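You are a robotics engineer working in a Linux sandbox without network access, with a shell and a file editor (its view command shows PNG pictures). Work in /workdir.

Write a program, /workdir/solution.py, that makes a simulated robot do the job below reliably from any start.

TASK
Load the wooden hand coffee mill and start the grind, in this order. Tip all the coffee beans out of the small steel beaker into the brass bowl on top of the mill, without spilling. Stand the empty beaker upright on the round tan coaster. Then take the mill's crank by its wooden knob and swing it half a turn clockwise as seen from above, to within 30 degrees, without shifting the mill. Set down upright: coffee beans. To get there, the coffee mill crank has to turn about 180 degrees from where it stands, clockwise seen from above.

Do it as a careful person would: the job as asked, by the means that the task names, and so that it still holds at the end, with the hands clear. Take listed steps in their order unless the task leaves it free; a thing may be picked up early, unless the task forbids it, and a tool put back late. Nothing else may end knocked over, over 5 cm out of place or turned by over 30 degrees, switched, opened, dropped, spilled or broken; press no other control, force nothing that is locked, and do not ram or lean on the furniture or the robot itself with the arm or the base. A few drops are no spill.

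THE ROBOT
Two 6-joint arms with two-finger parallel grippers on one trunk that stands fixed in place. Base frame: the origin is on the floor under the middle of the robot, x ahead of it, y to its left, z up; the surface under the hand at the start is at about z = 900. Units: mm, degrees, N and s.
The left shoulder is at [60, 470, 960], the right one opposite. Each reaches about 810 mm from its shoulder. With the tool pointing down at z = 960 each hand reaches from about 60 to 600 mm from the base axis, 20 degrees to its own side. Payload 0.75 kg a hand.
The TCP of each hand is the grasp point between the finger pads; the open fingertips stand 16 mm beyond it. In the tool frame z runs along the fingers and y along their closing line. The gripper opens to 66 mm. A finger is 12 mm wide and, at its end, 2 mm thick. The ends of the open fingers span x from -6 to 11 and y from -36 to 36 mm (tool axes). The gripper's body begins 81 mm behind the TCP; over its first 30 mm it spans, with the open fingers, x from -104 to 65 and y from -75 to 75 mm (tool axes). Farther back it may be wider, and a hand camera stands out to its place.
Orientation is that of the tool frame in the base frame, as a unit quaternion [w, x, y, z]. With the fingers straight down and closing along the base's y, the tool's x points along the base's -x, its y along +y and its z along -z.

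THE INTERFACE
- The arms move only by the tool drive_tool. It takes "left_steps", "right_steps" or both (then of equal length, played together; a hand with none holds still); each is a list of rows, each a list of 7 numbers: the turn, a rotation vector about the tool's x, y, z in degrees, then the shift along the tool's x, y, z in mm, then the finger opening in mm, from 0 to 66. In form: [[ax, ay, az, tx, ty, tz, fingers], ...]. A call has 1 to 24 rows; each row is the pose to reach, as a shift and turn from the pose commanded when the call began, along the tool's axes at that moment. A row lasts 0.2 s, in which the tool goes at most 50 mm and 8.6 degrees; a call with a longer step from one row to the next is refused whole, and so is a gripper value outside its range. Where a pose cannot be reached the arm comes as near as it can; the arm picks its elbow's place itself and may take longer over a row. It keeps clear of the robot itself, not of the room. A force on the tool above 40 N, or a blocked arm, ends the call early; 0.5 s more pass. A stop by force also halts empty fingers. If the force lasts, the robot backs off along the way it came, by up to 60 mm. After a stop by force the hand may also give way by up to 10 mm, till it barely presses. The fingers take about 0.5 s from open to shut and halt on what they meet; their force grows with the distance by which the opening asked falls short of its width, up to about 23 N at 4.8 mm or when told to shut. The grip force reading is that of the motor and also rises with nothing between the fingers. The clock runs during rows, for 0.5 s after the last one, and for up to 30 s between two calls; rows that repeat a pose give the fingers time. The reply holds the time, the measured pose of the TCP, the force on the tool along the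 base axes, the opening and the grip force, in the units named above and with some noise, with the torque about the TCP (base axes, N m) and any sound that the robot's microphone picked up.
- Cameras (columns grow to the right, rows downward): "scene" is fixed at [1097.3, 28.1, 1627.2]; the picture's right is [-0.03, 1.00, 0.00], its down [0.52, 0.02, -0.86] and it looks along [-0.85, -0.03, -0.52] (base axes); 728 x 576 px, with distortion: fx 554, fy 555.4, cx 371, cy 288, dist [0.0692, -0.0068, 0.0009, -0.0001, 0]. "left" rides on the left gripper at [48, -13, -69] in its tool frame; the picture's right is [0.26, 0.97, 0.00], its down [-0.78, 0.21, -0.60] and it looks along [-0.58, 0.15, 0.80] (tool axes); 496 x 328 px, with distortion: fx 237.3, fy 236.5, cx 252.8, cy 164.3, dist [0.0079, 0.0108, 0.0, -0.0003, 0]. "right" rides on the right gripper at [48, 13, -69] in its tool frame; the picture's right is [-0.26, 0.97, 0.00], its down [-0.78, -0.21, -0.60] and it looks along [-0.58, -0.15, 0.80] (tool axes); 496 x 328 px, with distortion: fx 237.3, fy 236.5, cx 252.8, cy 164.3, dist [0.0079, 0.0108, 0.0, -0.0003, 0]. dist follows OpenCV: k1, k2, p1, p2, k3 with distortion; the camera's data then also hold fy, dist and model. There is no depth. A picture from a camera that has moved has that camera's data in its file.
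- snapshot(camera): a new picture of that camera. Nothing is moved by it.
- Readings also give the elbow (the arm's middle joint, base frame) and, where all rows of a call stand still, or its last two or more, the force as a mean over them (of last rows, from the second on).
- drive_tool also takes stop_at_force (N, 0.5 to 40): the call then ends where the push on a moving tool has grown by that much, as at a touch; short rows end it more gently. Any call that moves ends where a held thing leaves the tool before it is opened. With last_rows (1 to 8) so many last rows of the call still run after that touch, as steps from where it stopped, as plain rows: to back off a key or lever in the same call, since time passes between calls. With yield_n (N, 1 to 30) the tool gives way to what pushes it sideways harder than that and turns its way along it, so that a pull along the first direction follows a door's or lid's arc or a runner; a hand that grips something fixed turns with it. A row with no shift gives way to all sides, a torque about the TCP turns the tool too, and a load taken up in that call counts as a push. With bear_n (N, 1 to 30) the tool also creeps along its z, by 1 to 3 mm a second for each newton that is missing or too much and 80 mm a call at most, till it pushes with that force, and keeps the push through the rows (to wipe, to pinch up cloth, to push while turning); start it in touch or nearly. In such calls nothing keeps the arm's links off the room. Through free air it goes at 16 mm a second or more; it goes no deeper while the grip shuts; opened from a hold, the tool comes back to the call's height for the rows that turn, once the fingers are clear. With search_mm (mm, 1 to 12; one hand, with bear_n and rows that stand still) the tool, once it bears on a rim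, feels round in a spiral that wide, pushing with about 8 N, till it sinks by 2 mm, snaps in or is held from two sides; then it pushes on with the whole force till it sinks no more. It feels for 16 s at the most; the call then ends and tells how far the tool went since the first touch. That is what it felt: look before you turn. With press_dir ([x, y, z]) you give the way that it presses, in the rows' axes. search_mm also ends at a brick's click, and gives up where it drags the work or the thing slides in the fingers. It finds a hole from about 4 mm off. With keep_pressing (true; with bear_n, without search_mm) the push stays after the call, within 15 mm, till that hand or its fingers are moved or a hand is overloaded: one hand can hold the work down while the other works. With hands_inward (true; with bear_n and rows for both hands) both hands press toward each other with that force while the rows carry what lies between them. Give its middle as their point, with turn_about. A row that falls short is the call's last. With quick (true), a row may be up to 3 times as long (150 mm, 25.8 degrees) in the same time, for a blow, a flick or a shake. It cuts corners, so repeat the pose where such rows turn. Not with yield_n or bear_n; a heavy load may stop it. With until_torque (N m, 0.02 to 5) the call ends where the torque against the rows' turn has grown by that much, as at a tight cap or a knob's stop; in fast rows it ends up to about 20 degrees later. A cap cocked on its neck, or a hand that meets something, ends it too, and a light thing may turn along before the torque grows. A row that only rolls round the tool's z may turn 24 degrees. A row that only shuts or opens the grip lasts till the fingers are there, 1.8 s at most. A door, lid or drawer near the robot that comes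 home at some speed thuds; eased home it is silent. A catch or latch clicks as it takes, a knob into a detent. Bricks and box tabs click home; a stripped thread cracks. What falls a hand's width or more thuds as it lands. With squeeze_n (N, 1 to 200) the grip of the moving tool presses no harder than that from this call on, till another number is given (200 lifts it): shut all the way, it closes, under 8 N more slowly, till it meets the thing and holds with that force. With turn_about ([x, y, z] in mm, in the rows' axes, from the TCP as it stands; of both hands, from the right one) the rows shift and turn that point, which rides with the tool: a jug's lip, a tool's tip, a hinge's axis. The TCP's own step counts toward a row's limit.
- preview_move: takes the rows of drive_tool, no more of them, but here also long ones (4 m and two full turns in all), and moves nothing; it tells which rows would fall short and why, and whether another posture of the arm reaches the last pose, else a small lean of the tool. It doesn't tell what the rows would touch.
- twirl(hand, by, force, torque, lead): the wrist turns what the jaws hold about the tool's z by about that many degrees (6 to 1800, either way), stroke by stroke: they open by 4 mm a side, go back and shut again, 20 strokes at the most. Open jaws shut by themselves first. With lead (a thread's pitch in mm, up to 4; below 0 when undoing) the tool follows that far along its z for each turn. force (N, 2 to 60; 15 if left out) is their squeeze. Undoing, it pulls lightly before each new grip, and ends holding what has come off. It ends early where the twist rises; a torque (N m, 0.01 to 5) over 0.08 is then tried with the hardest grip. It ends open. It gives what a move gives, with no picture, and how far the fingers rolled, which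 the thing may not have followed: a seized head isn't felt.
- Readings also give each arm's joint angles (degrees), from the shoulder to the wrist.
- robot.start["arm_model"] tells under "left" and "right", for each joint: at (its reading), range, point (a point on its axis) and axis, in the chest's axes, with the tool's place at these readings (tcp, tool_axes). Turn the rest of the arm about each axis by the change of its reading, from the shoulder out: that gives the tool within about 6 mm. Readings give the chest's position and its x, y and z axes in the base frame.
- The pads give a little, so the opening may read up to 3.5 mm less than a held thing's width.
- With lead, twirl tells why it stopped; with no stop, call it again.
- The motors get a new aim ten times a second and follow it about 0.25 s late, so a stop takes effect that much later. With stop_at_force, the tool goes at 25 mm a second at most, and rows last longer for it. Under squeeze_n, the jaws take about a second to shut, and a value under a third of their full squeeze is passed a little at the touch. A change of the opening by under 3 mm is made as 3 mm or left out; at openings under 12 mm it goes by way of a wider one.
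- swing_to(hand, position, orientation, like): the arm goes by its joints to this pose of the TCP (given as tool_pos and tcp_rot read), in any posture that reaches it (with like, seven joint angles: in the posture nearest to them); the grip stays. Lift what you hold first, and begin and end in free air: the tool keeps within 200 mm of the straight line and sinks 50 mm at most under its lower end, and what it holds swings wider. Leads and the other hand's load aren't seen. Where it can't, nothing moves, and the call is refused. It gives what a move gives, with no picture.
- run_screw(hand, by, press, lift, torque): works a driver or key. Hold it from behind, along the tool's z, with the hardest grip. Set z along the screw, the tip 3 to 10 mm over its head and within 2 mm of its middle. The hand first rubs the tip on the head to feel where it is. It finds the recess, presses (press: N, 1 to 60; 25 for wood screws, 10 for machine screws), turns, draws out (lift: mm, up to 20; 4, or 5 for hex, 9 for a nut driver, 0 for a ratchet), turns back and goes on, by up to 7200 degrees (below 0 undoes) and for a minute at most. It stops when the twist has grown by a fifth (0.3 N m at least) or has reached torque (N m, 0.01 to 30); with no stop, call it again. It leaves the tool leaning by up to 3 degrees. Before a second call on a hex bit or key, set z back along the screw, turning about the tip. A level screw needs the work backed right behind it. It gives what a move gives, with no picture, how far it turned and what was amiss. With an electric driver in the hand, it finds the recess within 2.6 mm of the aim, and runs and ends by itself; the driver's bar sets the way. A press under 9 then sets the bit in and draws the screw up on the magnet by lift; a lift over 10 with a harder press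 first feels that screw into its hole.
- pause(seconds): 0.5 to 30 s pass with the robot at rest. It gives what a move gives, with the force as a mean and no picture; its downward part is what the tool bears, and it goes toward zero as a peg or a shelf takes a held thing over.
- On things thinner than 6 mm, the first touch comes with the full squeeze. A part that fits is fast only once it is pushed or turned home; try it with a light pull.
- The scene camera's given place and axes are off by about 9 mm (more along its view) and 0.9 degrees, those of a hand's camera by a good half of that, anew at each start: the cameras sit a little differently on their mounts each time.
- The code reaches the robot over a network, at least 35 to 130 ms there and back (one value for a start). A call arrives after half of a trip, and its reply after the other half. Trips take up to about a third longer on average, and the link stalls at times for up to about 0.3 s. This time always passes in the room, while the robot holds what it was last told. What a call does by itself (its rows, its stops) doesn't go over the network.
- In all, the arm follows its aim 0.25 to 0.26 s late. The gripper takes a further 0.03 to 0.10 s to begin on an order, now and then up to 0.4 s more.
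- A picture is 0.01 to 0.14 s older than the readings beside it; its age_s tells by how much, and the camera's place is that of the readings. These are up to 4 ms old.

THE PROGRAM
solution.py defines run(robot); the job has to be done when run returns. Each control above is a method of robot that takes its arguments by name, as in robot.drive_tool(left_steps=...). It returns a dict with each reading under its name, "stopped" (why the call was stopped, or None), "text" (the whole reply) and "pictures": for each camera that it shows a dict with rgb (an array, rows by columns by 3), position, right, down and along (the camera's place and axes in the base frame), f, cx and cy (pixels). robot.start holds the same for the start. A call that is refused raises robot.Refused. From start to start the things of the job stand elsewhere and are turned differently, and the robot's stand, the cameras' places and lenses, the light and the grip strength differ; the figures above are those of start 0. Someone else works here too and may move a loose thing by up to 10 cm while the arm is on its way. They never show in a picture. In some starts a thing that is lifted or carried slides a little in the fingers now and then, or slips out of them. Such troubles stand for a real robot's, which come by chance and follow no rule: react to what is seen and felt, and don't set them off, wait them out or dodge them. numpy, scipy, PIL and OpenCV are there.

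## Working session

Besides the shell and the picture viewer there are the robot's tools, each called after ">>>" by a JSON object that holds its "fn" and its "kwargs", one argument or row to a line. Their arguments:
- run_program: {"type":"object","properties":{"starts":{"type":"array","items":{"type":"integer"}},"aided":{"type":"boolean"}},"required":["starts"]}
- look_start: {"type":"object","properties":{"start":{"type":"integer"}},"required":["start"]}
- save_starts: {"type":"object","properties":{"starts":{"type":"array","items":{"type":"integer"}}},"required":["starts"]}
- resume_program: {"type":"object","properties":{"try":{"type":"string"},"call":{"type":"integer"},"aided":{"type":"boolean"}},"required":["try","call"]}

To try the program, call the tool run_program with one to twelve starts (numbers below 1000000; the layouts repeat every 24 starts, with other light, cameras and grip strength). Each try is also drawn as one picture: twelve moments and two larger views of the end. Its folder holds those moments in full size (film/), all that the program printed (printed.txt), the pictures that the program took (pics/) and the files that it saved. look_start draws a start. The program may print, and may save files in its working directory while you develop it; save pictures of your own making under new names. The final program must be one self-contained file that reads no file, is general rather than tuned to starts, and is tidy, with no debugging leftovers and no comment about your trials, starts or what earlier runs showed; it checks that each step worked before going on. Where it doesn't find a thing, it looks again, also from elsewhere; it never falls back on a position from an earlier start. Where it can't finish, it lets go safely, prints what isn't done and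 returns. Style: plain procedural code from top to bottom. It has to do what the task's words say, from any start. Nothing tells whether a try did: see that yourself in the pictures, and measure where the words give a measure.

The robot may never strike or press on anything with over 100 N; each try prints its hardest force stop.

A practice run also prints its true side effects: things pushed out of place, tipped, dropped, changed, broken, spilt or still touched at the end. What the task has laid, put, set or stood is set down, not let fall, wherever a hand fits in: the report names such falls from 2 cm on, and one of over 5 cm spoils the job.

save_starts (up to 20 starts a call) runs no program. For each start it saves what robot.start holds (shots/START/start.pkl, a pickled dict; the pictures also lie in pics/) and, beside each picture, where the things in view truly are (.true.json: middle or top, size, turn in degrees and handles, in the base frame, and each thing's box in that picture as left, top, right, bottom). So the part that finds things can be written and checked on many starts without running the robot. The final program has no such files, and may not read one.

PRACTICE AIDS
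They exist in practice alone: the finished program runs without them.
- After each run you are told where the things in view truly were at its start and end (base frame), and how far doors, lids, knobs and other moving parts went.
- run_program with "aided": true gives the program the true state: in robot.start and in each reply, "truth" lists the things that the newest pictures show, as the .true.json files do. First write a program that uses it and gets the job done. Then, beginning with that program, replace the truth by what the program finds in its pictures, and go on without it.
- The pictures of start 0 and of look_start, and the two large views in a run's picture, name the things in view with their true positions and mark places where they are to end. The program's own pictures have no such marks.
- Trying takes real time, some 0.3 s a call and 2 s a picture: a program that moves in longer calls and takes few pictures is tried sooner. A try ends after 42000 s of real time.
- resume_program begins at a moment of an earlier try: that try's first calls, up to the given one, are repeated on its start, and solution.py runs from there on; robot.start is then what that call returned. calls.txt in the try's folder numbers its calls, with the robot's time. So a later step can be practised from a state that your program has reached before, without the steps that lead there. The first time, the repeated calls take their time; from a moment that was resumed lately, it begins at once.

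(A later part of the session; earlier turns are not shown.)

```bash
cd /workdir && cat src/c_vision.py
```

```text
# ---------------------------------------------------------------- pictures

def make_view(picture):
    """A picture with its lens; `rot` turns base axes into the camera's right, down and along."""
    left, _, right = np.linalg.svd(np.array([picture["right"], picture["down"], picture["along"]], float))
    rgb = np.asarray(picture["rgb"], np.float32)[..., :3]
    return SimpleNamespace(
        rot=left @ right, eye=np.array(picture["position"], float),
        focal=np.array([picture["f"], picture.get("fy", picture["f"])]), centre=np.array([picture["cx"], picture["cy"]]),
        dist=np.array(picture.get("dist", [0] * 5), float), image=cv2.GaussianBlur(rgb, (0, 0), 0.55) / 140,
        fingers=np.zeros(rgb.shape[:2], np.float32))


def project(view, points):
    local = (points - view.eye) @ view.rot.T
    depth = np.maximum(local[..., 2], 1.0)
    x, y = local[..., 0] / depth, local[..., 1] / depth
    k1, k2, p1, p2, k3 = view.dist
    r2 = np.minimum(x * x + y * y, 3)
    gain = 1 + r2 * (k1 + r2 * (k2 + r2 * k3))
    bent = np.stack([x * gain + 2 * p1 * x * y + p2 * (r2 + 2 * x * x),
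                     y * gain + 2 * p2 * x * y + p1 * (r2 + 2 * y * y)], -1)
    return bent * view.focal + view.centre


def sample(image, pixels):
    """The image's channels at pixels of shape (n, ..., 2)."""
    where = pixels.astype(np.float32).reshape(len(pixels), -1, 2)
    values = cv2.remap(image, where, None, cv2.INTER_LINEAR, borderMode=cv2.BORDER_REPLICATE)
    return values.reshape(pixels.shape[:-1] + (-1,))


def in_picture(view, pixels):
    inside = ((pixels > 3) & (pixels < np.array(view.fingers.shape[::-1]) - 4)).all(-1)
    return inside & (sample(view.fingers, pixels)[..., 0] < 0.5)


def edge_normals(view, points, tangents, outward):
    """The pixels of edge points, and unit vectors across the edge there that point outward."""
    pixels = project(view, points)
    along = unit(project(view, points + 0.2 * tangents) - pixels)
    across = np.stack([along[..., 1], -along[..., 0]], -1)
    sign = ((project(view, points + 0.2 * outward) - pixels) * across).sum(-1, keepdims=True)
    return pixels, np.where(sign < 0, -across, across)


def find_edges(view, pixels, normals, polarity, reach):
    """Along each normal, the offset of the likeliest edge and its strength from 0 to 1.

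    Polarity 1 asks for an edge that gets brighter outward, -1 for one that gets darker, 0 for any.
    """
    steps = np.arange(-reach - 1, reach + 1.1, 0.5)
    line = pixels[:, None] + steps[:, None] * normals[:, None]
    aside = (normals[:, ::-1] * [1, -1])[:, None]
    profile = sum(sample(view.image, line + k * aside) for k in (-1, 0, 1)) / 3
    change = profile[:, 2:] - profile[:, :-2]
    slope = np.where(polarity[:, None] == 0, np.linalg.norm(change, axis=2), polarity[:, None] * change.sum(2) * 0.58)
    middle = slope[:, 1:-1]
    peaks = (middle >= slope[:, :-2]) & (middle > slope[:, 2:])
    merit = peaks * np.sqrt(np.maximum(middle, 0)) * np.exp(-(steps[2:-2] / reach) ** 2)
    best, row = merit.argmax(1) + 1, np.arange(len(pixels))
    before, top, after = (slope[row, best + k] for k in (-1, 0, 1))
    offset = steps[best + 1] + 0.5 * np.clip(0.5 * (before - after) / np.minimum(before - 2 * top + after, -1e-6), -1, 1)
    return offset, np.clip(top / 0.1, 0, 1) * (merit.max(1) > 0)


def robust_step(misfit, value, weights, prior, reach):
    """Lowers the weighted misfit in pixels plus the prior's pull to zero; gives the value and its information."""
    scale = max(0.5, reach / 4)
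    for _ in range(3):
        now = misfit(value)
        slopes = np.stack([(misfit(value + step) - now) / 0.01 for step in 0.01 * np.eye(len(value))], 1)
        weighted = slopes * (weights / (1 + (now / scale) ** 2) / (2 * scale) ** 2)[:, None]
        information = slopes.T @ weighted + prior
        value = value - np.linalg.solve(information, weighted.T @ now + prior @ value)
    return value, information


def finger_edges(width):
    """Points, tangents and outward directions along the outline of the two fingers, in the tool's frame."""
    lines = [((8.75, 0, 16), (-0.96, -0.08, 15.85), Z, np.linspace(0.25, 0.75, 6)),
             ((-0.96, -0.08, 15.85), (-15.5, 3.96, -24), -Y, np.linspace(0.08, 1, 14)),
             ((8.75, 2.06, 16), (16.8, 19.4, -24), Z, np.linspace(0.08, 0.7, 14))]
    edges = []
    for mirror in ([1, 1, 1], [1, -1, 1]):
        for a, b, outward, shares in lines:
            a, b = (np.array([a, b]) + width / 2 * Y) * mirror
            edges += [(a + share * (b - a), unit(b - a), outward * mirror) for share in shares]
    return np.array(edges).transpose(1, 0, 2)


def find_mount(picture, reply, hand):
    """A hand camera's place and rotation in the tool's frame, from the fingers in its picture."""
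    view, (pos, rot) = make_view(picture), read_pose(reply, hand)
    eye, axes, plain = rot.T @ (view.eye - pos), view.rot @ rot, view.image
    points, tangents, outward = finger_edges(reply[f"{hand}_width"])
    prior, shadows_lifted, fits = np.diag(np.array([0.5] * 3 + [4.5] * 3) ** -2), 0.5 * np.log(plain + 0.1), []

    def mounted(error):
        view.eye, view.rot = eye + error[3:], axes @ turn(error[:3])
        return view

    for guess in np.stack(grid([-5, 5], [-5, 5], [-6, 0, 6]), 1):
        error = np.r_[0, 0, 0, guess]
        for reach in (30, 20, 12, 8, 5, 3, 2, 2):
            view.image = shadows_lifted if reach > 3 else plain
            pixels, normals = edge_normals(mounted(error), points, tangents, outward)
            offset, strength = find_edges(view, pixels, normals, np.ones(len(points)), reach)
            error, _ = robust_step(lambda e: ((project(mounted(e), points) - pixels) * normals).sum(1) - offset,
                                   error, strength, prior, reach)
        mounted(error)
        fits.append(SimpleNamespace(eye=view.eye, rot=view.rot, quality=np.mean((np.abs(offset) < 1) & (strength > 0.2))))
    return max(fits, key=lambda each: each.quality)


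def finger_mask(view, mount, width):
    lens = SimpleNamespace(**{**vars(view), "eye": mount.eye, "rot": mount.rot})
    corners = np.array([(8.75, 0, 16), (8.75, 2, 16), (-1, 0, 16), (-24, 6.5, -48), (22, 30, -48), (22, 6, -48)])
    mask = np.zeros_like(view.fingers)
    for mirror in ([1, 1, 1], [1, -1, 1]):
        cv2.fillConvexPoly(mask, cv2.convexHull(project(lens, (corners + width / 2 * Y) * mirror).astype(np.int32)), 1)
    return cv2.dilate(mask, np.ones((7, 7)))


def camera_pose(w, view, x=None):
    """A camera's place and rotation, as the filter has them."""
    x = w.x if x is None else x
    error = x[AT[f"{view.camera} lens"]]
    if view.camera == "scene":
        return view.given.eye + error[3:], view.given.rot @ turn(error[:3])
    pos, rot = tool_pose(w, view.camera, x)
    mount, tilt, tips = w.mounts[view.camera], turn(error), 10 * Z
    return pos + rot @ (tips + tilt @ (mount.eye - tips)), mount.rot @ (rot @ tilt).T


def snapshot(w, camera):
    """A new picture, with the arms at rest; the joints' errors may have changed with the posture since the last."""
    w.reply = w.robot.pause(seconds=0.6)
    for hand in HANDS:
        q, at = read_joints(w.reply, hand), AT[f"{hand} joints"]
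        moved = np.abs(q - w.pictured[hand])
        drift = min(np.linalg.norm(moved) / 100, 1.5) + 0.03
        w.cov[at, at] += np.diag(JOINT_DRIFT ** 2 * drift + np.minimum(moved / 2, JOINT_PLAY) ** 2)
        w.pictured[hand] = q
    picture = w.robot.snapshot(camera=camera)["pictures"][camera]
    view = make_view(picture)
    view.camera, view.given = camera, SimpleNamespace(eye=view.eye, rot=view.rot)
    if camera not in ("scene", w.holder):
        view.fingers = finger_mask(view, w.mounts[camera], w.reply[f"{camera}_width"])
    view.eye, view.rot = camera_pose(w, view)
    return view


# ---------------------------------------------------------------- outlines of the things

def box_edges(solid, eye):
    _, half, low, _, high = solid
    edges, shares = [], np.linspace(-0.9, 0.9, 10)[:, None]
    for angle in (0, 90, 180, 270):
        face, along = toward(angle), toward(angle + 90)
        seen = eye @ face > half
        for height, cap_seen in ((low, eye[2] < low), (high, eye[2] > high)):
            if seen or cap_seen:
                edges.append((half * (face + shares * along) + height * Z, along, face, 0))
        if seen != (eye @ along > half):
            edges.append((half * (face + along) + np.arange(low + 5, high, 8)[:, None] * Z, Z, face, 0))
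    return edges


def cone_edges(solid, eye, ends):
    _, r0, low, r1, high = solid
    flare = (r1 - r0) / (high - low)
    radius_at_eye, edges = r0 + flare * (eye[2] - low), []
    around = toward(np.arange(0, 360, 7.5 if r0 > 20 else 15))
    for end, radius, height, cap_seen in (("foot", r0, low, eye[2] < low), ("top", r1, high, eye[2] > high)):
        out = around[(around @ eye > radius_at_eye) != cap_seen]
        if end in ends:
            edges.append((radius * out + height * Z, np.cross(Z, out), out, 0))
    if abs(radius_at_eye) < np.hypot(eye[0], eye[1]):
        heights = np.arange(low + 2.5, high, 4 if r0 > 20 else 2)[:, None]
        for side in (-1, 1):
            out = toward(azimuth(eye) + side * np.degrees(np.arccos(radius_at_eye / np.hypot(eye[0], eye[1]))))
            edges.append(((r0 + flare * (heights - low)) * out + heights * Z, unit(flare * out + Z), out, 0))
    return edges


def rim_edges(rim, eye, focal):
    """The two sides of a thin bright rim; blur keeps them about a pixel from its middle at least."""
    radius, height, half = rim
    out = toward(np.arange(0, 360, 6))
    middle, tangent = radius * out + height * Z, np.cross(Z, out)
    across = unit(np.cross(eye - middle, tangent))
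    across *= np.sign((across * out).sum(1, keepdims=True) + 1e-9)
    half = np.hypot(half, 0.75 * np.linalg.norm(eye - height * Z) / focal)
    return [(middle - half * across, tangent, across, 1), (middle + half * across, tangent, across, -1)]


def disc_edges(eye):
    """The coaster's top face; where its dark side shows, the picture gets darker outward."""
    out = toward(np.arange(0, 360, 7.5))
    side_seen = out @ eye > COASTER_RADIUS + 0.2 * eye[2]
    return [(COASTER_RADIUS * out + COASTER_HEIGHT * Z, np.cross(Z, out), out, -1 * side_seen[:, None])]


def blocked(points, eye, solid):
    """Whether a solid stands between each point and the eye."""
    kind, r0, low, r1, high = solid
    flare = (r1 - r0) / (high - low)
    faces = toward(np.arange(0, 360, 90 if kind == "box" else 15)) - flare * Z
    limits = np.r_[np.full(len(faces), r0 - flare * low), high, -low] - 0.9
    faces = np.vstack([faces, Z, -Z])
    rate = (eye - points) @ faces.T + 1e-9
    crossing = (limits - points @ faces.T) / rate
    return np.where(rate < 0, crossing, 0).max(-1) < np.where(rate > 0, crossing, 1).min(-1)


def outline(name, eye, focal):
    """Points, tangents, outward directions and polarities of a thing's edges, seen from an eye in its frame."""
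    edges, rims = [], []
    open_top = name in RIMS and unit(eye - RIMS[name][1] * Z)[2] > 0.15
    if open_top:
        rims = rim_edges(RIMS[name], eye, focal)
    for solid in SOLIDS[name]:
        ends = solid[0] + (" top" if name == "cup" and not open_top else "")
        edges += box_edges(solid, eye) if solid[0] == "box" else cone_edges(solid, eye, ends)
    if name == "coaster":
        edges = disc_edges(eye)
    if name == "crank" and eye[2] > 100:
        along = np.arange(-60, -10, 3)[:, None] * X + (CRANK_TOP - KNOB_MIDDLE) * Z
        edges += [(along + 6 * side * Y, X, side * Y, -1) for side in (-1, 1)]
    points, tangents, outward, polarity = (
        np.vstack([np.broadcast_to(edge[k], edge[0].shape) for edge in rims + edges]) for k in range(4))
    hidden = np.any([blocked(points, eye, solid) for solid in SOLIDS[name]], 0)
    hidden[:sum(len(rim[0]) for rim in rims)] = False
    return points[~hidden], tangents[~hidden], outward[~hidden], polarity[~hidden, 0]


def in_sight(w, camera, eye, name, points):
    """Whether points of a thing are seen past the other things and the arms."""
    seen = np.ones(points.shape[:-1], bool)
    for other in sorted(w.known - {name, "coaster"}):
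        foot, rot = thing_pose(w, other)
        for solid in SOLIDS[other]:
            seen &= ~blocked((points - foot) @ rot, (eye - foot) @ rot, solid)
    for hand in HANDS:
        if hand != camera:
            for centre, radius in zip(*arm_balls(hand, true_joints(w, hand), w.reply[f"{hand}_width"])):
                seen &= to_rod(centre, points, eye, radius) > 0
    return seen


def seen_outline(w, view, name, foot, rot):
    """The part of a thing's outline that the picture can show, relative to its foot, and its share of the whole."""
    points, tangents, outward, polarity = outline(name, (view.eye - foot) @ rot, view.focal[0])
    points, tangents, outward = points @ rot.T, tangents @ rot.T, outward @ rot.T
    seen = in_picture(view, project(view, foot + points)) & in_sight(w, view.camera, view.eye, name, foot + points)
    return points[seen], tangents[seen], outward[seen], polarity[seen], seen.mean()


# ---------------------------------------------------------------- fitting, searching and the filter

def pose_slopes(w, view, name, x):
    """How a thing's turn and shift against the camera change with the filter's state."""
    def relative(state):
        eye, axes = camera_pose(w, view, state)
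        foot, rot = thing_pose(w, name, state)
        return (axes @ (foot - eye)) @ view.rot, view.rot.T @ axes @ rot

    foot, rot = relative(x)
    parts = [f"{view.camera} lens", f"{view.camera} joints", name, "mill" if name == "crank" else name]
    parts += [f"{w.holder} joints", "grasp"] if name == "cup" and w.holder else []
    slopes = np.zeros((6, len(x)))
    for part in set(parts) & set(AT):
        for k in range(AT[part].start, AT[part].stop):
            moved_foot, moved_rot = relative(x + 0.01 * (np.arange(len(x)) == k))
            slopes[:, k] = np.r_[turn_vector(moved_rot @ rot.T), moved_foot - foot] / 0.01
    return slopes


def edge_field(view, blur):
    """For each pixel the brightness slope, and the direction of the colour edge as a doubled angle."""
    soft = cv2.GaussianBlur(view.image, (0, 0), blur)
    slope_x, slope_y = (cv2.Sobel(soft, cv2.CV_32F, dx, 1 - dx, scale=1 / 8) for dx in (1, 0))
    field = np.dstack([part.sum(2) for part in (slope_x, slope_y, slope_x ** 2 - slope_y ** 2, 2 * slope_x * slope_y)])
    size = np.sqrt(np.hypot(field[..., 2], field[..., 3]))[..., None] + 0.025
    return field / np.dstack([1.7 * size, 1.7 * size, size ** 2, size ** 2])


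def match(view, field, name, feet, rots):
    """How well the picture's edges suit a thing's outline in each of some poses near each other."""
    rots = np.broadcast_to(rots, (len(feet), 3, 3))
    middle, rot = feet.mean(0), rots[len(rots) // 2]
    edges = outline(name, (view.eye - middle) @ rot, view.focal[0])
    points, tangents, outward, polarity = (part[edges[3] >= 0] for part in edges)
    nx, ny = edge_normals(view, middle + points @ rot.T, tangents @ rot.T, outward @ rot.T)[1].T
    pixels = project(view, feet[:, None] + points @ inverse(rots))
    gx, gy, along, askew = np.moveaxis(sample(field, pixels), -1, 0)
    suits = np.where(polarity > 0, gx * nx + gy * ny, along * (nx * nx - ny * ny) + askew * 2 * nx * ny)
    return (suits * in_picture(view, pixels)).mean(1)


def refine(w, view, name, pose, error, prior, reaches):
    """Improves the turn and shift of a thing's pose by the picture's edges, sought within ever fewer pixels."""
    foot, rot = pose
    for reach in reaches:
        turned = turn(error[:3])
        points, tangents, outward, polarity, share = seen_outline(w, view, name, foot + error[3:], turned @ rot)
        if len(points) < 15:
            return SimpleNamespace(quality=0.0, share=0.0, surprise=0.0, error=0 * error, information=prior)
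        pixels, normals = edge_normals(view, foot + error[3:] + points, tangents, outward)
        offset, strength = find_edges(view, pixels, normals, polarity, reach)
        points = points @ turned

        def misfit(e):
            return ((project(view, foot + e[3:] + points @ turn(e[:3]).T) - pixels) * normals).sum(1) - offset

        error, information = robust_step(misfit, error, strength, prior, reach)
    return SimpleNamespace(quality=np.mean(np.minimum(2 * strength, 1) * np.exp(-(misfit(error) / 0.9) ** 2)),
                           share=share, surprise=error @ prior @ error, error=error, information=information)


def swivelled(view, name, pose, error, prior):
    """A rim fits however the rest is turned about it: gives the likeliest such turn and shift."""
    foot, rot = pose
    turns = error[:3] + np.stack(grid(np.arange(-4, 5), np.arange(-4, 5), np.arange(-14, 15, 2) * (name == "mill")), 1)
    rim = RIMS[name][1] * rot[:, 2]
    errors = np.unique(np.hstack([turns, error[3:] + turn(error[:3]) @ rim - turn(turns) @ rim]), axis=0)
    scores = match(view, edge_field(view, 0.9), name, foot + errors[:, 3:], turn(errors[:, :3]) @ rot)
    return errors[np.argmax(scores - 0.003 * (errors @ prior * errors).sum(1))]


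def credit(result):
    return result.quality - 0.003 * result.surprise


def fit(w, view, name, x, cov, guess=None):
    """Fits a thing's outline, from its place in the state x or in a guess. Gives the new state and how well it fits."""
    view.eye, view.rot = camera_pose(w, view, x)
    pose, slopes = thing_pose(w, name, x), pose_slopes(w, view, name, x)
    ray = pose[0] - view.eye
    spread = slopes @ cov @ slopes.T + np.diag([0.3] * 3 + [0.4] * 3) ** 2
    spread[3:, 3:] += np.outer(ray, ray) * 0.005 ** 2
    prior, error = np.linalg.inv(spread), np.zeros(6) if guess is None else slopes @ (guess - x)
    blur = np.sqrt(np.trace(spread[3:, 3:])) * view.focal[0] / max(np.linalg.norm(ray), 100) * (guess is None)
    result = refine(w, view, name, pose, error, prior, [r for r in (10, 8, 6, 4) if r < 2.5 * blur + 2] + [3, 2, 2])
    if name in RIMS and result.quality > 0.3:
        error = swivelled(view, name, pose, result.error, prior)
        result = max(result, refine(w, view, name, pose, error, prior, [3, 2, 2]), key=credit)
    gain = cov @ slopes.T @ prior
    result.x = x + gain @ result.error
    result.cov = cov - gain @ (spread - np.linalg.inv(result.information)) @ gain.T
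    return result


def reset(x, cov, part, value, sigma):
    """The filter's state with one part set anew."""
    x, cov, at = x.copy(), cov.copy(), AT[part]
    x[at], cov[at, :], cov[:, at] = value, 0, 0
    cov[at, at] = np.diag(np.square(sigma))
    return x, cov


def colours(view, points):
    """Median brightness, blueness and greenness (as logarithms) at groups of points of shape (n, m, 3)."""
    red, green, blue = np.moveaxis(np.log(sample(view.image, project(view, points)) + 0.06), -1, 0)
    return np.moveaxis(np.median([(red + green) / 2, blue - red, green - red], axis=-1), 0, -1)


def looks_like(view, name, feet):
    """From 0 to 1, how well the colours at these places suit a thing that stands there."""
    ring = toward(np.arange(0, 360, 30))
    spots = np.stack(grid(np.arange(280, 620, 20), np.arange(-350, 350, 20), [TABLE]), 1)
    spots = spots[in_picture(view, project(view, spots))]
    if len(spots) < 10:
        return np.ones(len(feet))
    table = colours(view, spots[:, None])
    table = np.median(table[table[:, 0] >= np.percentile(table[:, 0], 45)], 0)

    def shade(radius, height):
        return (colours(view, feet[:, None] + radius * ring + height * Z) - table).T

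    def above(value, low, high):
        return np.clip((value - low) / (high - low), 0, 1)

    if name == "mill":
        light, blue, _ = shade(45, 70)
        return above(-light, 0.05, 0.3) * above(-blue - table[1], 0.05, 0.2)
    if name == "cup":
        light, blue, green = shade(17, CUP_HEIGHT)
        return above(-light, 0.1, 0.4) * above(0.45 - np.abs(blue + table[1]) - np.abs(green + table[2]), 0, 0.15)
    (light, blue, green), (_, blue_around, _) = shade(38, COASTER_HEIGHT), shade(60, 0)
    return above(blue_around - blue, 0.02, 0.1) * above(light, -0.9, -0.6) * above(green, -0.3, -0.18)


def distinct(scores, places, count, apart):
    """The best few places that are not too near a better one."""
    chosen = []
    for place in np.asarray(places)[np.argsort(scores)[::-1][:300]]:
        if len(chosen) < count and all(np.linalg.norm((place - other)[:2]) > apart for other in chosen):
            chosen.append(place)
    return chosen


def fit_nearby(w, view, name, reach):
    """The best fit of a thing that has stayed in its place, though the arms' errors may show it some way off."""
    view.eye, view.rot = camera_pose(w, view)
    foot, rot = thing_pose(w, name)
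    ray = foot + MIDDLE[name] * rot[:, 2] - view.eye
    side = unit(np.cross(Z, ray))
    axes = np.array([side, np.cross(unit(ray), side), unit(ray)])
    across = np.arange(-reach, reach + 1, max(3 * np.linalg.norm(ray) / view.focal[0], 1.2))
    offsets = np.stack(grid(across, across, np.arange(-15, 16, 5)), 1)
    scores = match(view, edge_field(view, 1.6), name, foot + offsets @ axes, rot)
    if name == "crank":
        face = np.stack(grid([-8, 0, 8], [-12, -4, 4, 12], [0]), 1)
        red, _, blue = np.log(sample(view.image, project(view, foot + (offsets[:, None] + face) @ axes)) + 0.06).T
        scores -= (red - blue > 0.15).mean(0) < 0.9
    slopes = pose_slopes(w, view, name, w.x)[3:]
    gain = w.cov @ slopes.T @ np.linalg.inv(slopes @ w.cov @ slopes.T + 0.01 * np.eye(3))
    guesses = [None] + [w.x + gain @ (offset @ axes) for offset in distinct(scores, offsets, 3, 5)]
    result = max((fit(w, view, name, w.x, w.cov, guess) for guess in guesses), key=credit)
    result.quality *= result.surprise < 30 and result.share > 0.35
    return result


def likely_places(view, name, low, high):
    """The few places (x, y, yaw) in a rectangle of the table where a thing's outline suits the picture best."""
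    distance = np.linalg.norm(np.r_[(low + high) / 2, TABLE + 50] - view.eye)
    step = np.clip(3 * distance / view.focal[0], 3, 5)
    field, scores, places = edge_field(view, 0.5 * step * view.focal[0] / distance), [], []
    for corner in zip(*grid(np.arange(low[0], high[0], 60), np.arange(low[1], high[1], 60))):
        feet = np.stack(grid(np.arange(0, 60, step), np.arange(0, 60, step), [TABLE]), 1) + [*corner, 0]
        feet = feet[in_picture(view, project(view, feet + SOLIDS[name][-1][4] / 2 * Z)) & (feet[:, :2] <= high).all(1)
                    & (np.linalg.norm(feet + MIDDLE[name] * Z - view.eye, axis=1) > 80 + MIDDLE[name] / 4)]
        feet = feet[looks_like(view, name, feet) > 0.3] if len(feet) else feet
        for yaw in (np.arange(-45, 45, 9) if name == "mill" else [0]) if len(feet) else []:
            score = match(view, field, name, feet, about(Z, yaw))
            scores.append(score.max())
            places.append([*feet[score.argmax(), :2], yaw])
    return distinct(scores, places, 4, 12)


def search(w, view, name, low, high):
    """The best fit of a thing that may stand anywhere in a rectangle of the table."""
    view.eye, view.rot = camera_pose(w, view)
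    best = SimpleNamespace(quality=0.0, share=0.0, surprise=0.0)
    for x, y, yaw in likely_places(view, name, low, high):
        raised = COASTER_HEIGHT * ("coaster" in w.known and np.linalg.norm(w.x[AT["coaster"]] - [x, y]) < 35)
        yaw += 90 * round((w.x[AT["mill"]][2] - yaw) / 90)
        value, sigma = {"mill": ([x, y, yaw], [25, 25, 6]), "cup": ([x, y, raised], [20, 20, 1]),
                        "coaster": ([x, y], [20, 20])}[name]
        result = fit(w, view, name, *reset(w.x, w.cov, name, value, sigma))
        if result.share > 0.45:
            result.quality *= looks_like(view, name, np.array([[x, y, TABLE]]))[0] ** 0.3
            best = max(best, result, key=credit)
    return best
```

```bash
cd /workdir && cat src/d_look.py; cat build.sh kin.sh lg; ls dev src runs | head -150
```

```text
# ---------------------------------------------------------------- looking

def adopt(w, name, result):
    """Takes a fit into the filter if it is good."""
    if result.quality < GOOD_FIT[name]:
        return False
    w.x, w.cov = result.x, result.cov
    w.known.add(name)
    return True


def loosen(w, name, sigma):
    """Trusts a thing's place less, so that the next picture measures it afresh."""
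    w.cov[AT[name], AT[name]] += sigma ** 2 * np.eye(len(PRIOR[name]))


def find_crank(w, view):
    """Finds the crank from above, where its steel arm is a bright stripe across the dark bowl."""
    view.eye, view.rot = camera_pose(w, view)
    angles = np.arange(0, 360, 2.0)
    middle = thing_pose(w, "mill")[0] + CRANK_TOP * Z + toward(angles)[:, None] * np.arange(13, 46, 2)[:, None]
    on, left, right = (sample(view.image, project(view, middle + side * toward(angles + 90)[:, None]))[..., 2]
                       for side in (0, -11, 11))
    contrast = np.mean(on - np.maximum(left, right), 1)
    contrast = np.mean([np.roll(contrast, k) for k in (-2, -1, 0, 1, 2)], 0)
    angle = angles[contrast.argmax()]
    rival = max(contrast[np.abs(wrap(angles - angle)) > 25].max(), 0.08)
    result = fit(w, view, "crank", *reset(w.x, w.cov, "crank", angle, [4]))
    result.quality = contrast.max() / (contrast.max() + rival) * (result.share > 0.25)
    return adopt(w, "crank", result)


def find_bridge(w, view):
    """Tells from which of the mill's four sides the dark iron bridge reaches over the brass bowl."""
    view.eye, view.rot = camera_pose(w, view)
    sides = np.arange(0, 360, 90)
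    rays = toward(w.x[AT["mill"]][2] + sides)[:, None] * np.linspace(18, 44, 12)[:, None]
    light, blue, _ = colours(view, thing_pose(w, "mill")[0] + rays + 180 * Z).T
    w.x[AT["bridge"]] = sides[np.argmax(blue - 0.2 * light)]


def observe(w, view, name):
    """Measures a thing that stands on the table: where it was, or near by if it fits clearly better there."""
    view.eye, view.rot = camera_pose(w, view)
    foot, rot = thing_pose(w, name)
    if seen_outline(w, view, name, foot, rot)[4] < 0.4:
        return False
    result = fit_nearby(w, view, name, 20)
    moved = search(w, view, name, foot[:2] - 130, foot[:2] + 130)
    if moved.quality * min(moved.share / max(result.share, 0.1), 1) > result.quality + 0.1:
        result = moved
    found = adopt(w, name, result)
    if found and name == "mill" and np.linalg.norm(thing_pose(w, name)[0] - foot) > 25:
        w.known.discard("crank")
    return found


def look(w, hand, target, elevation, distance, heading=None):
    """Takes a picture of a point from about this elevation, distance and heading, with a free line of sight."""
    mount, now = w.mounts[hand], aimed_joints(w, hand)
    ray = unit(np.array([0, -0.22, 1])) @ mount.rot
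    align = about(unit(np.cross(ray, Z)), np.degrees(np.arccos(ray[2])))
    facing, steeper, roll, farther = grid(azimuth(target - SHOULDER[hand]) + np.arange(-105, 106, 15), [-16, -8, 0, 8],
                                          np.arange(0, 360, 30), [0, 45, 90])
    frame = pointing(facing, elevation + steeper, roll)
    eyes, rot = target - (distance + farther)[:, None] * frame[..., 2], frame @ align
    q = joint_path(hand, (eyes - rot @ mount.eye)[:, None], rot[:, None])
    gap = clearance(w, hand, q[:, 0])
    aside = 0.02 * np.abs(facing - facing.mean()) if heading is None else 0.2 * np.abs(wrap(facing - heading))
    merit = (np.minimum(gap, 45) - 200 * (gap < 15) - awkwardness(q) - 0.5 * np.abs(steeper) - 0.06 * farther - aside
             - 0.02 * np.abs(np.nan_to_num(q[:, 0]) - now).sum(1))
    around = target + 40 * np.vstack([0 * Z, toward(np.arange(0, 360, 60))])
    few = np.argsort(-merit)[:150]
    hidden = [1 - in_sight(w, hand, eyes[k], "mill" if target[2] > TABLE + 100 else "cup", around).mean() for k in few]
    best = few[np.argmax(merit[few] - 60 * np.array(hidden))]
    if gap[best] < 15:
        raise Stuck(f"the {hand} hand finds no place to look from")
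    travel(w, hand, q[best, 0])
    return snapshot(w, hand)


def middle_of(w, name):
    return thing_pose(w, name)[0] + MIDDLE[name] * Z


def find(w, name, trust_scene=True):
    """Searches the whole table for a thing: with the scene camera, then with the hands' cameras from above."""
    w.known.discard(name)
    if trust_scene and adopt(w, name, search(w, snapshot(w, "scene"), name, *WORK_AREA)):
        return
    spots = [("left", 400, 180), ("left", 430, 0), ("right", 400, -280), ("right", 430, -50), ("left", 480, 330)]
    for elevation in (70, 50):
        for hand, x, y in spots if name != "cup" else spots[2:] + spots[:2]:
            spot = np.array([x, y, TABLE])
            if hand != w.holder:
                view = look(w, hand, spot, elevation, 380)
                found = adopt(w, name, search(w, view, name, spot[:2] - 190, spot[:2] + 190))
                rest(w, hand)
                if found:
                    return
    raise Stuck(f"the {name} is nowhere to be seen")


def inspect(w, hand, name, elevation, distance):
    """Looks at a thing from near by until it is seen where it is expected; gives that picture."""
    for attempt in range(6):
        target = middle_of(w, name)
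        heading = azimuth(target - SHOULDER[hand]) + (-40, 40)[attempt % 2] if attempt else None
        view = look(w, hand, target, elevation, distance + 15 * attempt, heading)
        if observe(w, view, name):
            if np.linalg.norm(middle_of(w, name) - target) < 50:
                return view
        elif attempt % 2:
            rest(w, hand)
            find(w, name, trust_scene=attempt == 1)
    raise Stuck(f"the {name} cannot be made out")


def inspect_mill(w, hand):
    """Measures the mill, its crank and its bridge from above."""
    for elevation, distance in ((72, 270), (60, 300), (84, 300), (50, 270)):
        view = inspect(w, hand, "mill", elevation, distance)
        if find_crank(w, view):
            find_bridge(w, view)
            if w.crank_goal is None:
                w.crank_goal = w.x[AT["crank"]][0] - w.x[AT["mill"]][2] - 180
            return view
    raise Stuck("the crank cannot be made out")


def rest(w, hand):
    travel(w, hand, w.arms[hand].home)


def calibrate(w, hand):
    """Finds how a hand's camera sits on its mount, against another background if the fingers do not stand out."""
    for waist in (-10, 10, -20, 20):
        if w.mounts[hand].quality > 0.8:
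            return
        swing(w, hand, w.arms[hand].home + [waist, 0, 0, 0, 0, 0])
        w.reply = w.robot.pause(seconds=0.6)
        mount = find_mount(w.robot.snapshot(camera=hand)["pictures"][hand], w.reply, hand)
        w.mounts[hand] = max(w.mounts[hand], mount, key=lambda each: each.quality)


def survey(w):
    """Finds whatever is not known, with the scene camera first and then from near by."""
    for name in ("mill", "cup", "coaster"):
        if name not in w.known:
            find(w, name)
    if "crank" not in w.known:
        hand = OTHER[w.holder or "right"]
        if not observe(w, inspect_mill(w, hand), "coaster") and hand == "left":
            inspect(w, hand, "coaster", 60, 260)
        rest(w, hand)
#!/bin/bash
# ./build.sh            -> the plain program;  ./build.sh dev [extra.py] -> with logging
cd /workdir
if [ "$1" = dev ]; then cat src/*.py $2 dev/z_log.py > solution.py; else cat src/*.py > solution.py; fi
python -m py_compile solution.py && wc -l solution.py
cd /workdir; (python dev/kinsim.py 0 12 $@ > /tmp/k1 2>&1 & python dev/kinsim.py 12 24 $@ > /tmp/k2 2>&1; wait); cat /tmp/k1 /tmp/k2 | cut -c1-330
#!/bin/bash
# lg RUN START [grep pattern]
f=$(printf "runs/%03d_start%d/log.txt" $1 $2)
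sed 's/ miss\[[^]]*\] rot\[[^]]*\]//; s/ F\[[^]]*\]//; s/ true mill.*now/ now/; s/share/sh/; s/surprise/su/; s/  */ /g' $f | grep -E "${3:-.}" | cut -c1-${W:-150}
dev:
base.py
e1.py
e2.py
e3.py
hold.py
kin.py
kinsim.py
multi.py
off.py
show.py
sum.py
t1.py
t10.py
t11.py
t12.py
t13.py
t14.py
t15.py
t16.py
t17.py
t18.py
t19.py
t2.py
t20.py
t21.py
t22.py
t23.py
t24.py
t25.py
t26.py
t27.py
t28.py
t29.py
t3.py
t30.py
t31.py
t32.py
t33.py
t4.py
t5.py
t6.py
t7.py
t8.py
t9.py
vis0.py
x_crank.py
x_play.py
x_var.py
z_log.py

runs:
003_start0
004_start1
004_start2
004_start4
004_start5
005_start9
008_start0
009_start0
009_start4
010_start0
011_start0
012_start0
013_start0
014_start0
014_start18
014_start20
015_start0
015_start1
015_start10
015_start18
015_start20
015_start9
016_start0
017_start0
017_start2
017_start3
018_start1
018_start4
018_start5
018_start6
018_start7
018_start8
019_start0
019_start2
019_start6
020_start10
020_start11
020_start12
020_start13
020_start14
020_start15
020_start16
020_start17
020_start18
020_start19
020_start20
020_start9
021_start1
021_start18
021_start20
021_start21
021_start22
021_start23
021_start25
021_start9

src:
a_head.py
b_motion.py
c_vision.py
d_look.py
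e_job.py
```

```bash
cd /workdir && cat dev/z_log.py dev/t33.py dev/t31.py dev/t32.py dev/hold.py; cat dev/kinsim.py
```

```text
# ================= development logging =================
import pickle, time, traceback, sys
np.set_printoptions(precision=1, suppress=True, linewidth=200)
_LOG=[]; _TXT=open('log.txt','w'); _TRUTH={}; _N=[0]; _W=[None]
def note(*a):
    print(*a, file=_TXT, flush=True)
class _Robot:
    def __init__(s, r): s.r=r; s.start=r.start; s.Refused=r.Refused; s.n=0; s.take(r.start)
    def take(s, r):
        for t in r.get('truth') or []: _TRUTH[t['name']]=t
    def __getattr__(s, name):
        def call(**kw):
            s.n+=1
            try: r=getattr(s.r,name)(**kw)
            except s.Refused as e:
                note(s.n,name,'REFUSED',e); raise
            s.take(r)
            if name not in ('snapshot','pause'):
                h=kw.get('hand') or ('left' if 'left_steps' in kw else 'right')
                w=_W[0]; arm=w.arms[h]; p,R=read_pose(r,h); a,A,_,_=forward(h,arm.aim)
                stack=[f.name for f in traceback.extract_stack()[:-1] if f.name not in ('_run_module_as_main','_run_code','<module>','run','_run','call','drive','follow','wrapped')][-3:]
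                extra=[f'{k}={str(v)[:90]}' for k,v in r.items() if k not in ('text','pictures','truth','time_s') and not k.startswith(('left','right','chest')) and v]
                note(f"{s.n} t{r['time_s']:.1f} {'/'.join(stack)} {h[0]} n{len(kw.get(h+'_steps',[]))} pos{p} miss{p-a} rot{turn_vector(R@A.T)} q{read_joints(r,h).round(0).astype(int)} F{np.array(r[h+'_ft_force'])} w{r[h+'_width']} g{r[h+'_finger_force']}",*extra)
            _LOG.append((name,{k:v for k,v in kw.items()},{k:v for k,v in r.items() if k!='pictures'}))
            return r
        return call
_begin,_snapshot,_fit,_adopt,_run=begin,snapshot,fit,adopt,run
_LAST=[None]; _VIEWS=[]
def begin(robot):
    w=_W[0]=_begin(robot); note('mounts',{h:round(m.quality,2) for h,m in w.mounts.items()}); return w
def _state(w):
    return pickle.loads(pickle.dumps(SimpleNamespace(**{k:v for k,v in vars(w).items() if k not in('robot','reply')},reply={k:v for k,v in w.reply.items() if k!='pictures'})))
def snapshot(w,camera):
    v=_snapshot(w,camera); v.n=len(_VIEWS); v.drawn=[]; _LAST[0]=v
    stack=[f.name for f in traceback.extract_stack()[:-1] if f.name not in ('_run_module_as_main','_run_code','<module>','run','_run')][-3:]
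    v.tag='/'.join(stack); v.state=_state(w); v.truth=dict(_TRUTH); _VIEWS.append(v); note(f'   picture {v.n} {camera} {v.tag}')
    return v
def fit(w,view,name,x,cov,guess=None):
    r=_fit(w,view,name,x,cov,guess)
    if x is w.x and (r.quality<GOOD_FIT[name] or r.surprise>25): note(f'      poor {name} q{r.quality:.2f} share{r.share:.2f} surprise{r.surprise:.0f}')
    return r
def adopt(w,name,result):
    before=thing_pose(w,name)[0]; ok=_adopt(w,name,result); v=_LAST[0]
    foot,rot=thing_pose(w,name); t=_TRUTH.get({'mill':'coffee mill','cup':'coffee bean cup','coaster':'coaster','crank':'coffee mill crank'}[name])
    err=''
    if t:
        if name=='crank': err=f"err {wrap(w.x[AT['crank']][0]-azimuth(np.array(t['handles'][0])-t['pivot'])):.1f} {foot-t['handles'][0]} true mill {_TRUTH['coffee mill']['centre'][:2]} {_TRUTH['coffee mill']['yaw']} now {t['now']}"
        else:
            e=foot+rot[:,2]*{'mill':92,'cup':42.5,'coaster':3.5}[name]-t['centre']; err=f'err {e}'
            if name=='cup': err+=f" tilt {np.degrees(np.arccos(rot[2,2].clip(-1,1))):.0f}/{t.get('tilt')}"
    note(f"      {'adopt' if ok else 'FAIL'} {name} q{result.quality:.2f} share{result.share:.2f} surprise{result.surprise:.0f} at {foot} moved {foot-before} {err}", w.x[AT['grasp']] if name=='cup' and w.holder else w.x[AT[name]][-1].round(1) if name in('mill','crank') else '')
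    if ok:
        v.eye,v.rot=camera_pose(w,v); v.drawn.append(project(v,foot+seen_outline(w,v,name,foot,rot)[0]))
    return ok
def run(robot):
    t0=time.process_time()
    try: _run(_Robot(robot))
    except Exception: note(traceback.format_exc()); print(traceback.format_exc()[-400:])
    finally:
        for v in _VIEWS: v.image=np.clip(v.image*140+.5,0,255).astype(np.uint8); v.fingers=v.fingers.astype(np.uint8)
        pickle.dump((_LOG,_VIEWS),open('log.pkl','wb'))
        w=_W[0]; note('joints',w.x[AT['left joints']],w.x[AT['right joints']],'cpu',round(time.process_time()-t0))
"""jumps between close pictures"""
exec(open('/workdir/dev/off.py').read())
from multiprocessing import Pool
def job(d):
    out=[];V=pickle.load(open(d+'/log.pkl','rb'))[1]
    for k,v in enumerate(V):
        name='cup' if v.tag.endswith('/pick_cup') else 'crank' if v.tag.endswith('/stroke') else None
        if not name or k>60: continue
        w=v.state;v.image=v.image.astype(np.float32)/140;v.fingers=v.fingers.astype(np.float32);h=v.camera
        at=AT[h+' joints'];w.cov[at,at]+=np.diag([1.5,.3,.3,1.5,1,1.5])**2
        res=fit_nearby(w,v,name,32)
        if res.quality<.55: continue
        R=tool_pose(w,h)[1];q=read_joints(w.reply,h);q0=read_joints(V[k-1].state.reply,h)
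        out.append((name,V[k-1].tag==v.tag,(res.error[3:]@R),(res.error[:3]@R)[2],q,q-q0,f"{d.split('/')[-1]}:{k}{h[0]}"))
    return out
D=[d for d in sorted(glob.glob('/workdir/runs/0[1-9]*_start*')) if int(d.split('/')[-1][:3]) in eval(sys.argv[1])]
with Pool(2) as p: R=sum(p.map(job,D),[])
pickle.dump(R,open('/tmp/jumps.pkl','wb'))
for name in ('cup','crank'):
  for second in (False,True):
    r=sorted([a for a in R if a[0]==name and a[1]==second],key=lambda a:-abs(a[2][1]))
    print(name,'second' if second else 'first',len(r),'lateral pct',np.percentile([abs(a[2][1]) for a in r],[50,75,90,97]))
    seen=set()
    for a in r[:30]:
        key=a[6].split(':')[0]
        if key in seen or len(seen)>6: continue
        seen.add(key);print('   ',a[6],a[2],'roll %.1f'%a[3],'q',a[4].round(0),'dq',a[5])
exec(open('/workdir/dev/off.py').read())
ims=[]
for a in sys.argv[1:]:
    r,s,n=a.split(':');w,v=replay(r,s,int(n))
    def big(x):
        v.eye,v.rot=camera_pose(w,v,x);foot,rot=thing_pose(w,'cup',x)
        im=cv2.resize(np.clip(v.image*140,0,255).astype(np.uint8),None,fx=1.5,fy=1.5,interpolation=cv2.INTER_CUBIC)
        for u in project(v,foot+seen_outline(w,v,'cup',foot,rot)[0]): cv2.circle(im,(int(round(u[0]*1.5+.25)),int(round(u[1]*1.5+.25))),1,(0,255,0),-1)
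        return im
    ims.append(big(w.x))
    if w.holder:
        _a=adopt;R=[]
        def adopt(w,name,res): R.append(res);return False
        check_hold.__globals__['snapshot']=lambda w,c:v
        check_hold(w);res=R[0];adopt=_a
    else: res=fit_nearby(w,v,'cup',20)
    print(a,res.quality,res.share,res.surprise,res.error,res.x[AT['grasp']]);ims.append(big(res.x))
cv2.imwrite('/tmp/a.png',np.vstack([np.hstack(ims[i:i+2]) for i in range(0,len(ims),2)])[...,::-1])
exec(open('/workdir/dev/off.py').read())
np.set_printoptions(precision=2,suppress=True,linewidth=170)
r,s=sys.argv[1].split(':')
for n in map(int,sys.argv[2:]):
    w,v=replay(r,s,n);h=v.camera
    print(n,v.tag,'q',read_joints(w.reply,h),'aim',w.arms[h].aim,'err',w.x[AT[h+' joints']],'sd',np.sqrt(np.diag(w.cov)[AT[h+' joints']]))
    at=AT[h+' joints'];w.cov[at,at]+=np.diag([2,1,1,3,2,3])**2
    res=fit_nearby(w,v,'cup',30);print('     loose fit',round(res.quality,2),round(res.surprise),'shift in tool',res.error[3:]@tool_pose(w,h)[1],'turn',res.error[:3]@tool_pose(w,h)[1],'joints',res.x[at]-w.x[at])
"""true pose of the held cup against the tool reading, call by call (aided runs)"""
import sys,glob,pickle
exec(open('/workdir/dev/off.py').read())
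for a in sys.argv[1:]:
    r,s=a.split(':');d=glob.glob(f'/workdir/runs/{int(r):03d}_start{s}')[0]
    L,V=pickle.load(open(d+'/log.pkl','rb'));print('==',a);last=None
    for i,(n,kw,r) in enumerate(L):
        t=[t for t in (r.get('truth') or []) if 'bean' in t['name']]
        if not t or 'right_width' not in r: continue
        for h in HANDS:
            if 35<r[h+'_width']<62 and r[h+'_finger_force']>8:
                p,R=read_pose(r,h);c=(np.array(t[0]['centre'])-p)@R
                if last is None or np.linalg.norm(c-last[0])>3 or abs(r[h+'_width']-last[1])>0.25:
                    print(i+1,n,h[0],f"t{r['time_s']:.0f} z{p[2]:.0f} w{r[h+'_width']} g{r[h+'_finger_force']}",c,'tilt',t[0].get('tilt'));last=c,r[h+'_width']
"""Runs the job with perfect arms and stubbed vision, to test the planning."""
exec(open('/workdir/dev/off.py').read())
import traceback
LINE=[];S=SimpleNamespace()
class Kin:
    class Refused(Exception): pass
    def __init__(s,d): s.start=d;s.r={k:v for k,v in d.items() if k!='pictures'};s.n=0
    def sync(s,h):
        w=S.w;a=w.arms[h];q=a.aim;p,R,_,_=forward(h,q)
        if w.holder==h:
            f,l=cup_in_tool(w);ground=907 if np.linalg.norm((p+R@f)[:2]-S.T['coaster'])<40 else 900
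            p=p+Z*max(0,ground-(p+R@f)[2])
        s.r=dict(s.r);s.r[h+'_joint angles']=np.insert(q*JOINT_SIGN[h],2,0).tolist();s.r[h+'_tool_pos']=p.tolist();s.r[h+'_tcp_rot']=np.roll(Rotation.from_matrix(R).as_quat(),1).tolist()
        s.r[h+'_width']=66. if a.opening>60 else 55. if p[2]<1060 or w.holder==h else 22.;s.r['stopped']=None;s.n+=1;return s.r
    def swing_to(s,hand,**k):
        w=S.w;q0=read_joints(s.r,hand);g=clearance(w,hand,np.linspace(q0,w.arms[hand].aim,40));S.gap=min(S.gap,g[3:-3].min()-min(0,min(g[0],g[-1])-20)*0)
        if g.min()<10: LINE.append(f'[swing {hand[0]} gap {g.min():.0f} ends {g[0]:.0f} {g[-1]:.0f}]')
        return s.sync(hand)
    def drive_tool(s,**k): return s.sync('left' if 'left_steps' in k else 'right')
    def pause(s,**k): return s.r
def snapshot(w,camera):
    v=SimpleNamespace(camera=camera,image=np.ones((9,9,3),np.float32),focal=1,centre=0,dist=np.zeros(5))
    if camera!='scene': v.eye,v.rot=camera_pose(w,v)
    return v
def put(w,name):
    if name=='cup' and name in w.known: return True
    w.x[AT[name]]=S.T[name];w.known.add(name);return True
def find(w,name,trust_scene=True): put(w,name)
def observe(w,view,name): return put(w,name)
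def check_hold(w): return True
def beans_left(w,view): return False
def fit_nearby(w,view,name,reach): return fit(w,view,name,w.x,w.cov)
def find_crank(w,view):
    if 'crank' not in w.known: put(w,'crank')
    return True
def find_bridge(w,view): w.x[AT['bridge']]=180
def check_arrival(w,hand): pass
def fit(w,view,name,x,cov,guess=None): return SimpleNamespace(quality=1,surprise=0,share=1,x=x,cov=cov)
_begin=begin
def begin(r): S.w=_begin(r);return S.w
def spy(name,fmt):
    f=globals()[name]
    def g(*a,**k):
        r=f(*a,**k)
        if sys._getframe(1).f_code.co_name not in ('<lambda>','<listcomp>','put_aside'): LINE.append(fmt(a,r))
        return r
    globals()[name]=g
hd=lambda a,r:f'{wrap(azimuth(r.rot[:,2])-azimuth(a[2]-SHOULDER[a[1]])):.0f}/{-np.degrees(np.arcsin(r.rot[2,2])):.0f}'
spy('plan_grip',lambda a,r:f'grip{a[1][0].upper()} {r.merit:.0f} {hd(a,r)}')
spy('plan_set_down',lambda a,r:f'set{a[1][0].upper()} {r.merit:.0f}')
spy('plan_pour',lambda a,r:f'pour{a[1][0].upper()} {r.merit:.0f}')
spy('pour',lambda a,r:f'POUR {wrap(a[1].way[0]-a[0].x[AT["mill"]][2]):.0f}/{a[1].way[1]:.0f}/{a[1].way[2]:.0f} g{a[1].gap:.0f} q3 {a[1].path[:,2].min():.0f}')
spy('looks_empty',lambda a,r:'up' if thing_pose(a[0],'cup')[1][2,2]>.9 else '')
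spy('regrip',lambda a,r:'HO')
spy('set_down',lambda a,r:f'down@{a[1][0]:.0f},{a[1][1]:.0f}')
def print(*a,**k):
    if k: __builtins__.print(*a,**k)
    elif not a[0].startswith('Done'): LINE.append(a[0])
spy('stroke',lambda a,r:f'{a[1].hand[0].upper()}{a[1].merit:.0f}/{a[1].way[2]:.0f}')
def simulate(s,shake=0,seed=0):
    d,T=load(s);m=T['coffee mill'];rng=np.random.default_rng(seed*100+s)
    S.T={'mill':np.r_[m['centre'][:2],m['yaw']-90],'crank':m['yaw']-40,'cup':np.r_[T['coffee bean cup']['centre'][:2],0],'coaster':np.array(T['coaster']['centre'][:2])}
    while shake:
        n=rng.choice(['mill','cup','coaster']);new=dict(S.T);new[n]=new[n].copy();new[n][:2]+=toward(rng.uniform(0,360))[:2]*rng.uniform(.5,1)*shake
        D=lambda a,b:np.linalg.norm(new[a][:2]-new[b][:2])
        if D('mill','cup')>125 and D('mill','coaster')>135 and D('cup','coaster')>90 and 280<new[n][0]<570: S.T=new;LINE.append(f'{n}{new[n][:2].astype(int)}');break
    S.gap=999;r=Kin(d)
    try: run(r)
    except Stuck as e: LINE.append(f'STUCK {e} in '+'/'.join(f.name for f in traceback.extract_tb(e.__traceback__)[2:]))
    print(s,'|'.join(LINE),f'| gap {S.gap:.0f} n {r.n}',flush=True);LINE.clear()
if __name__=='__main__':
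    import os
    if os.environ.get('X'): exec(open('/workdir/dev/'+os.environ['X']).read())
    for s in range(int(sys.argv[1]),int(sys.argv[2])): simulate(s,float(sys.argv[3]) if len(sys.argv)>3 else 0,int(sys.argv[4]) if len(sys.argv)>4 else 0)
```

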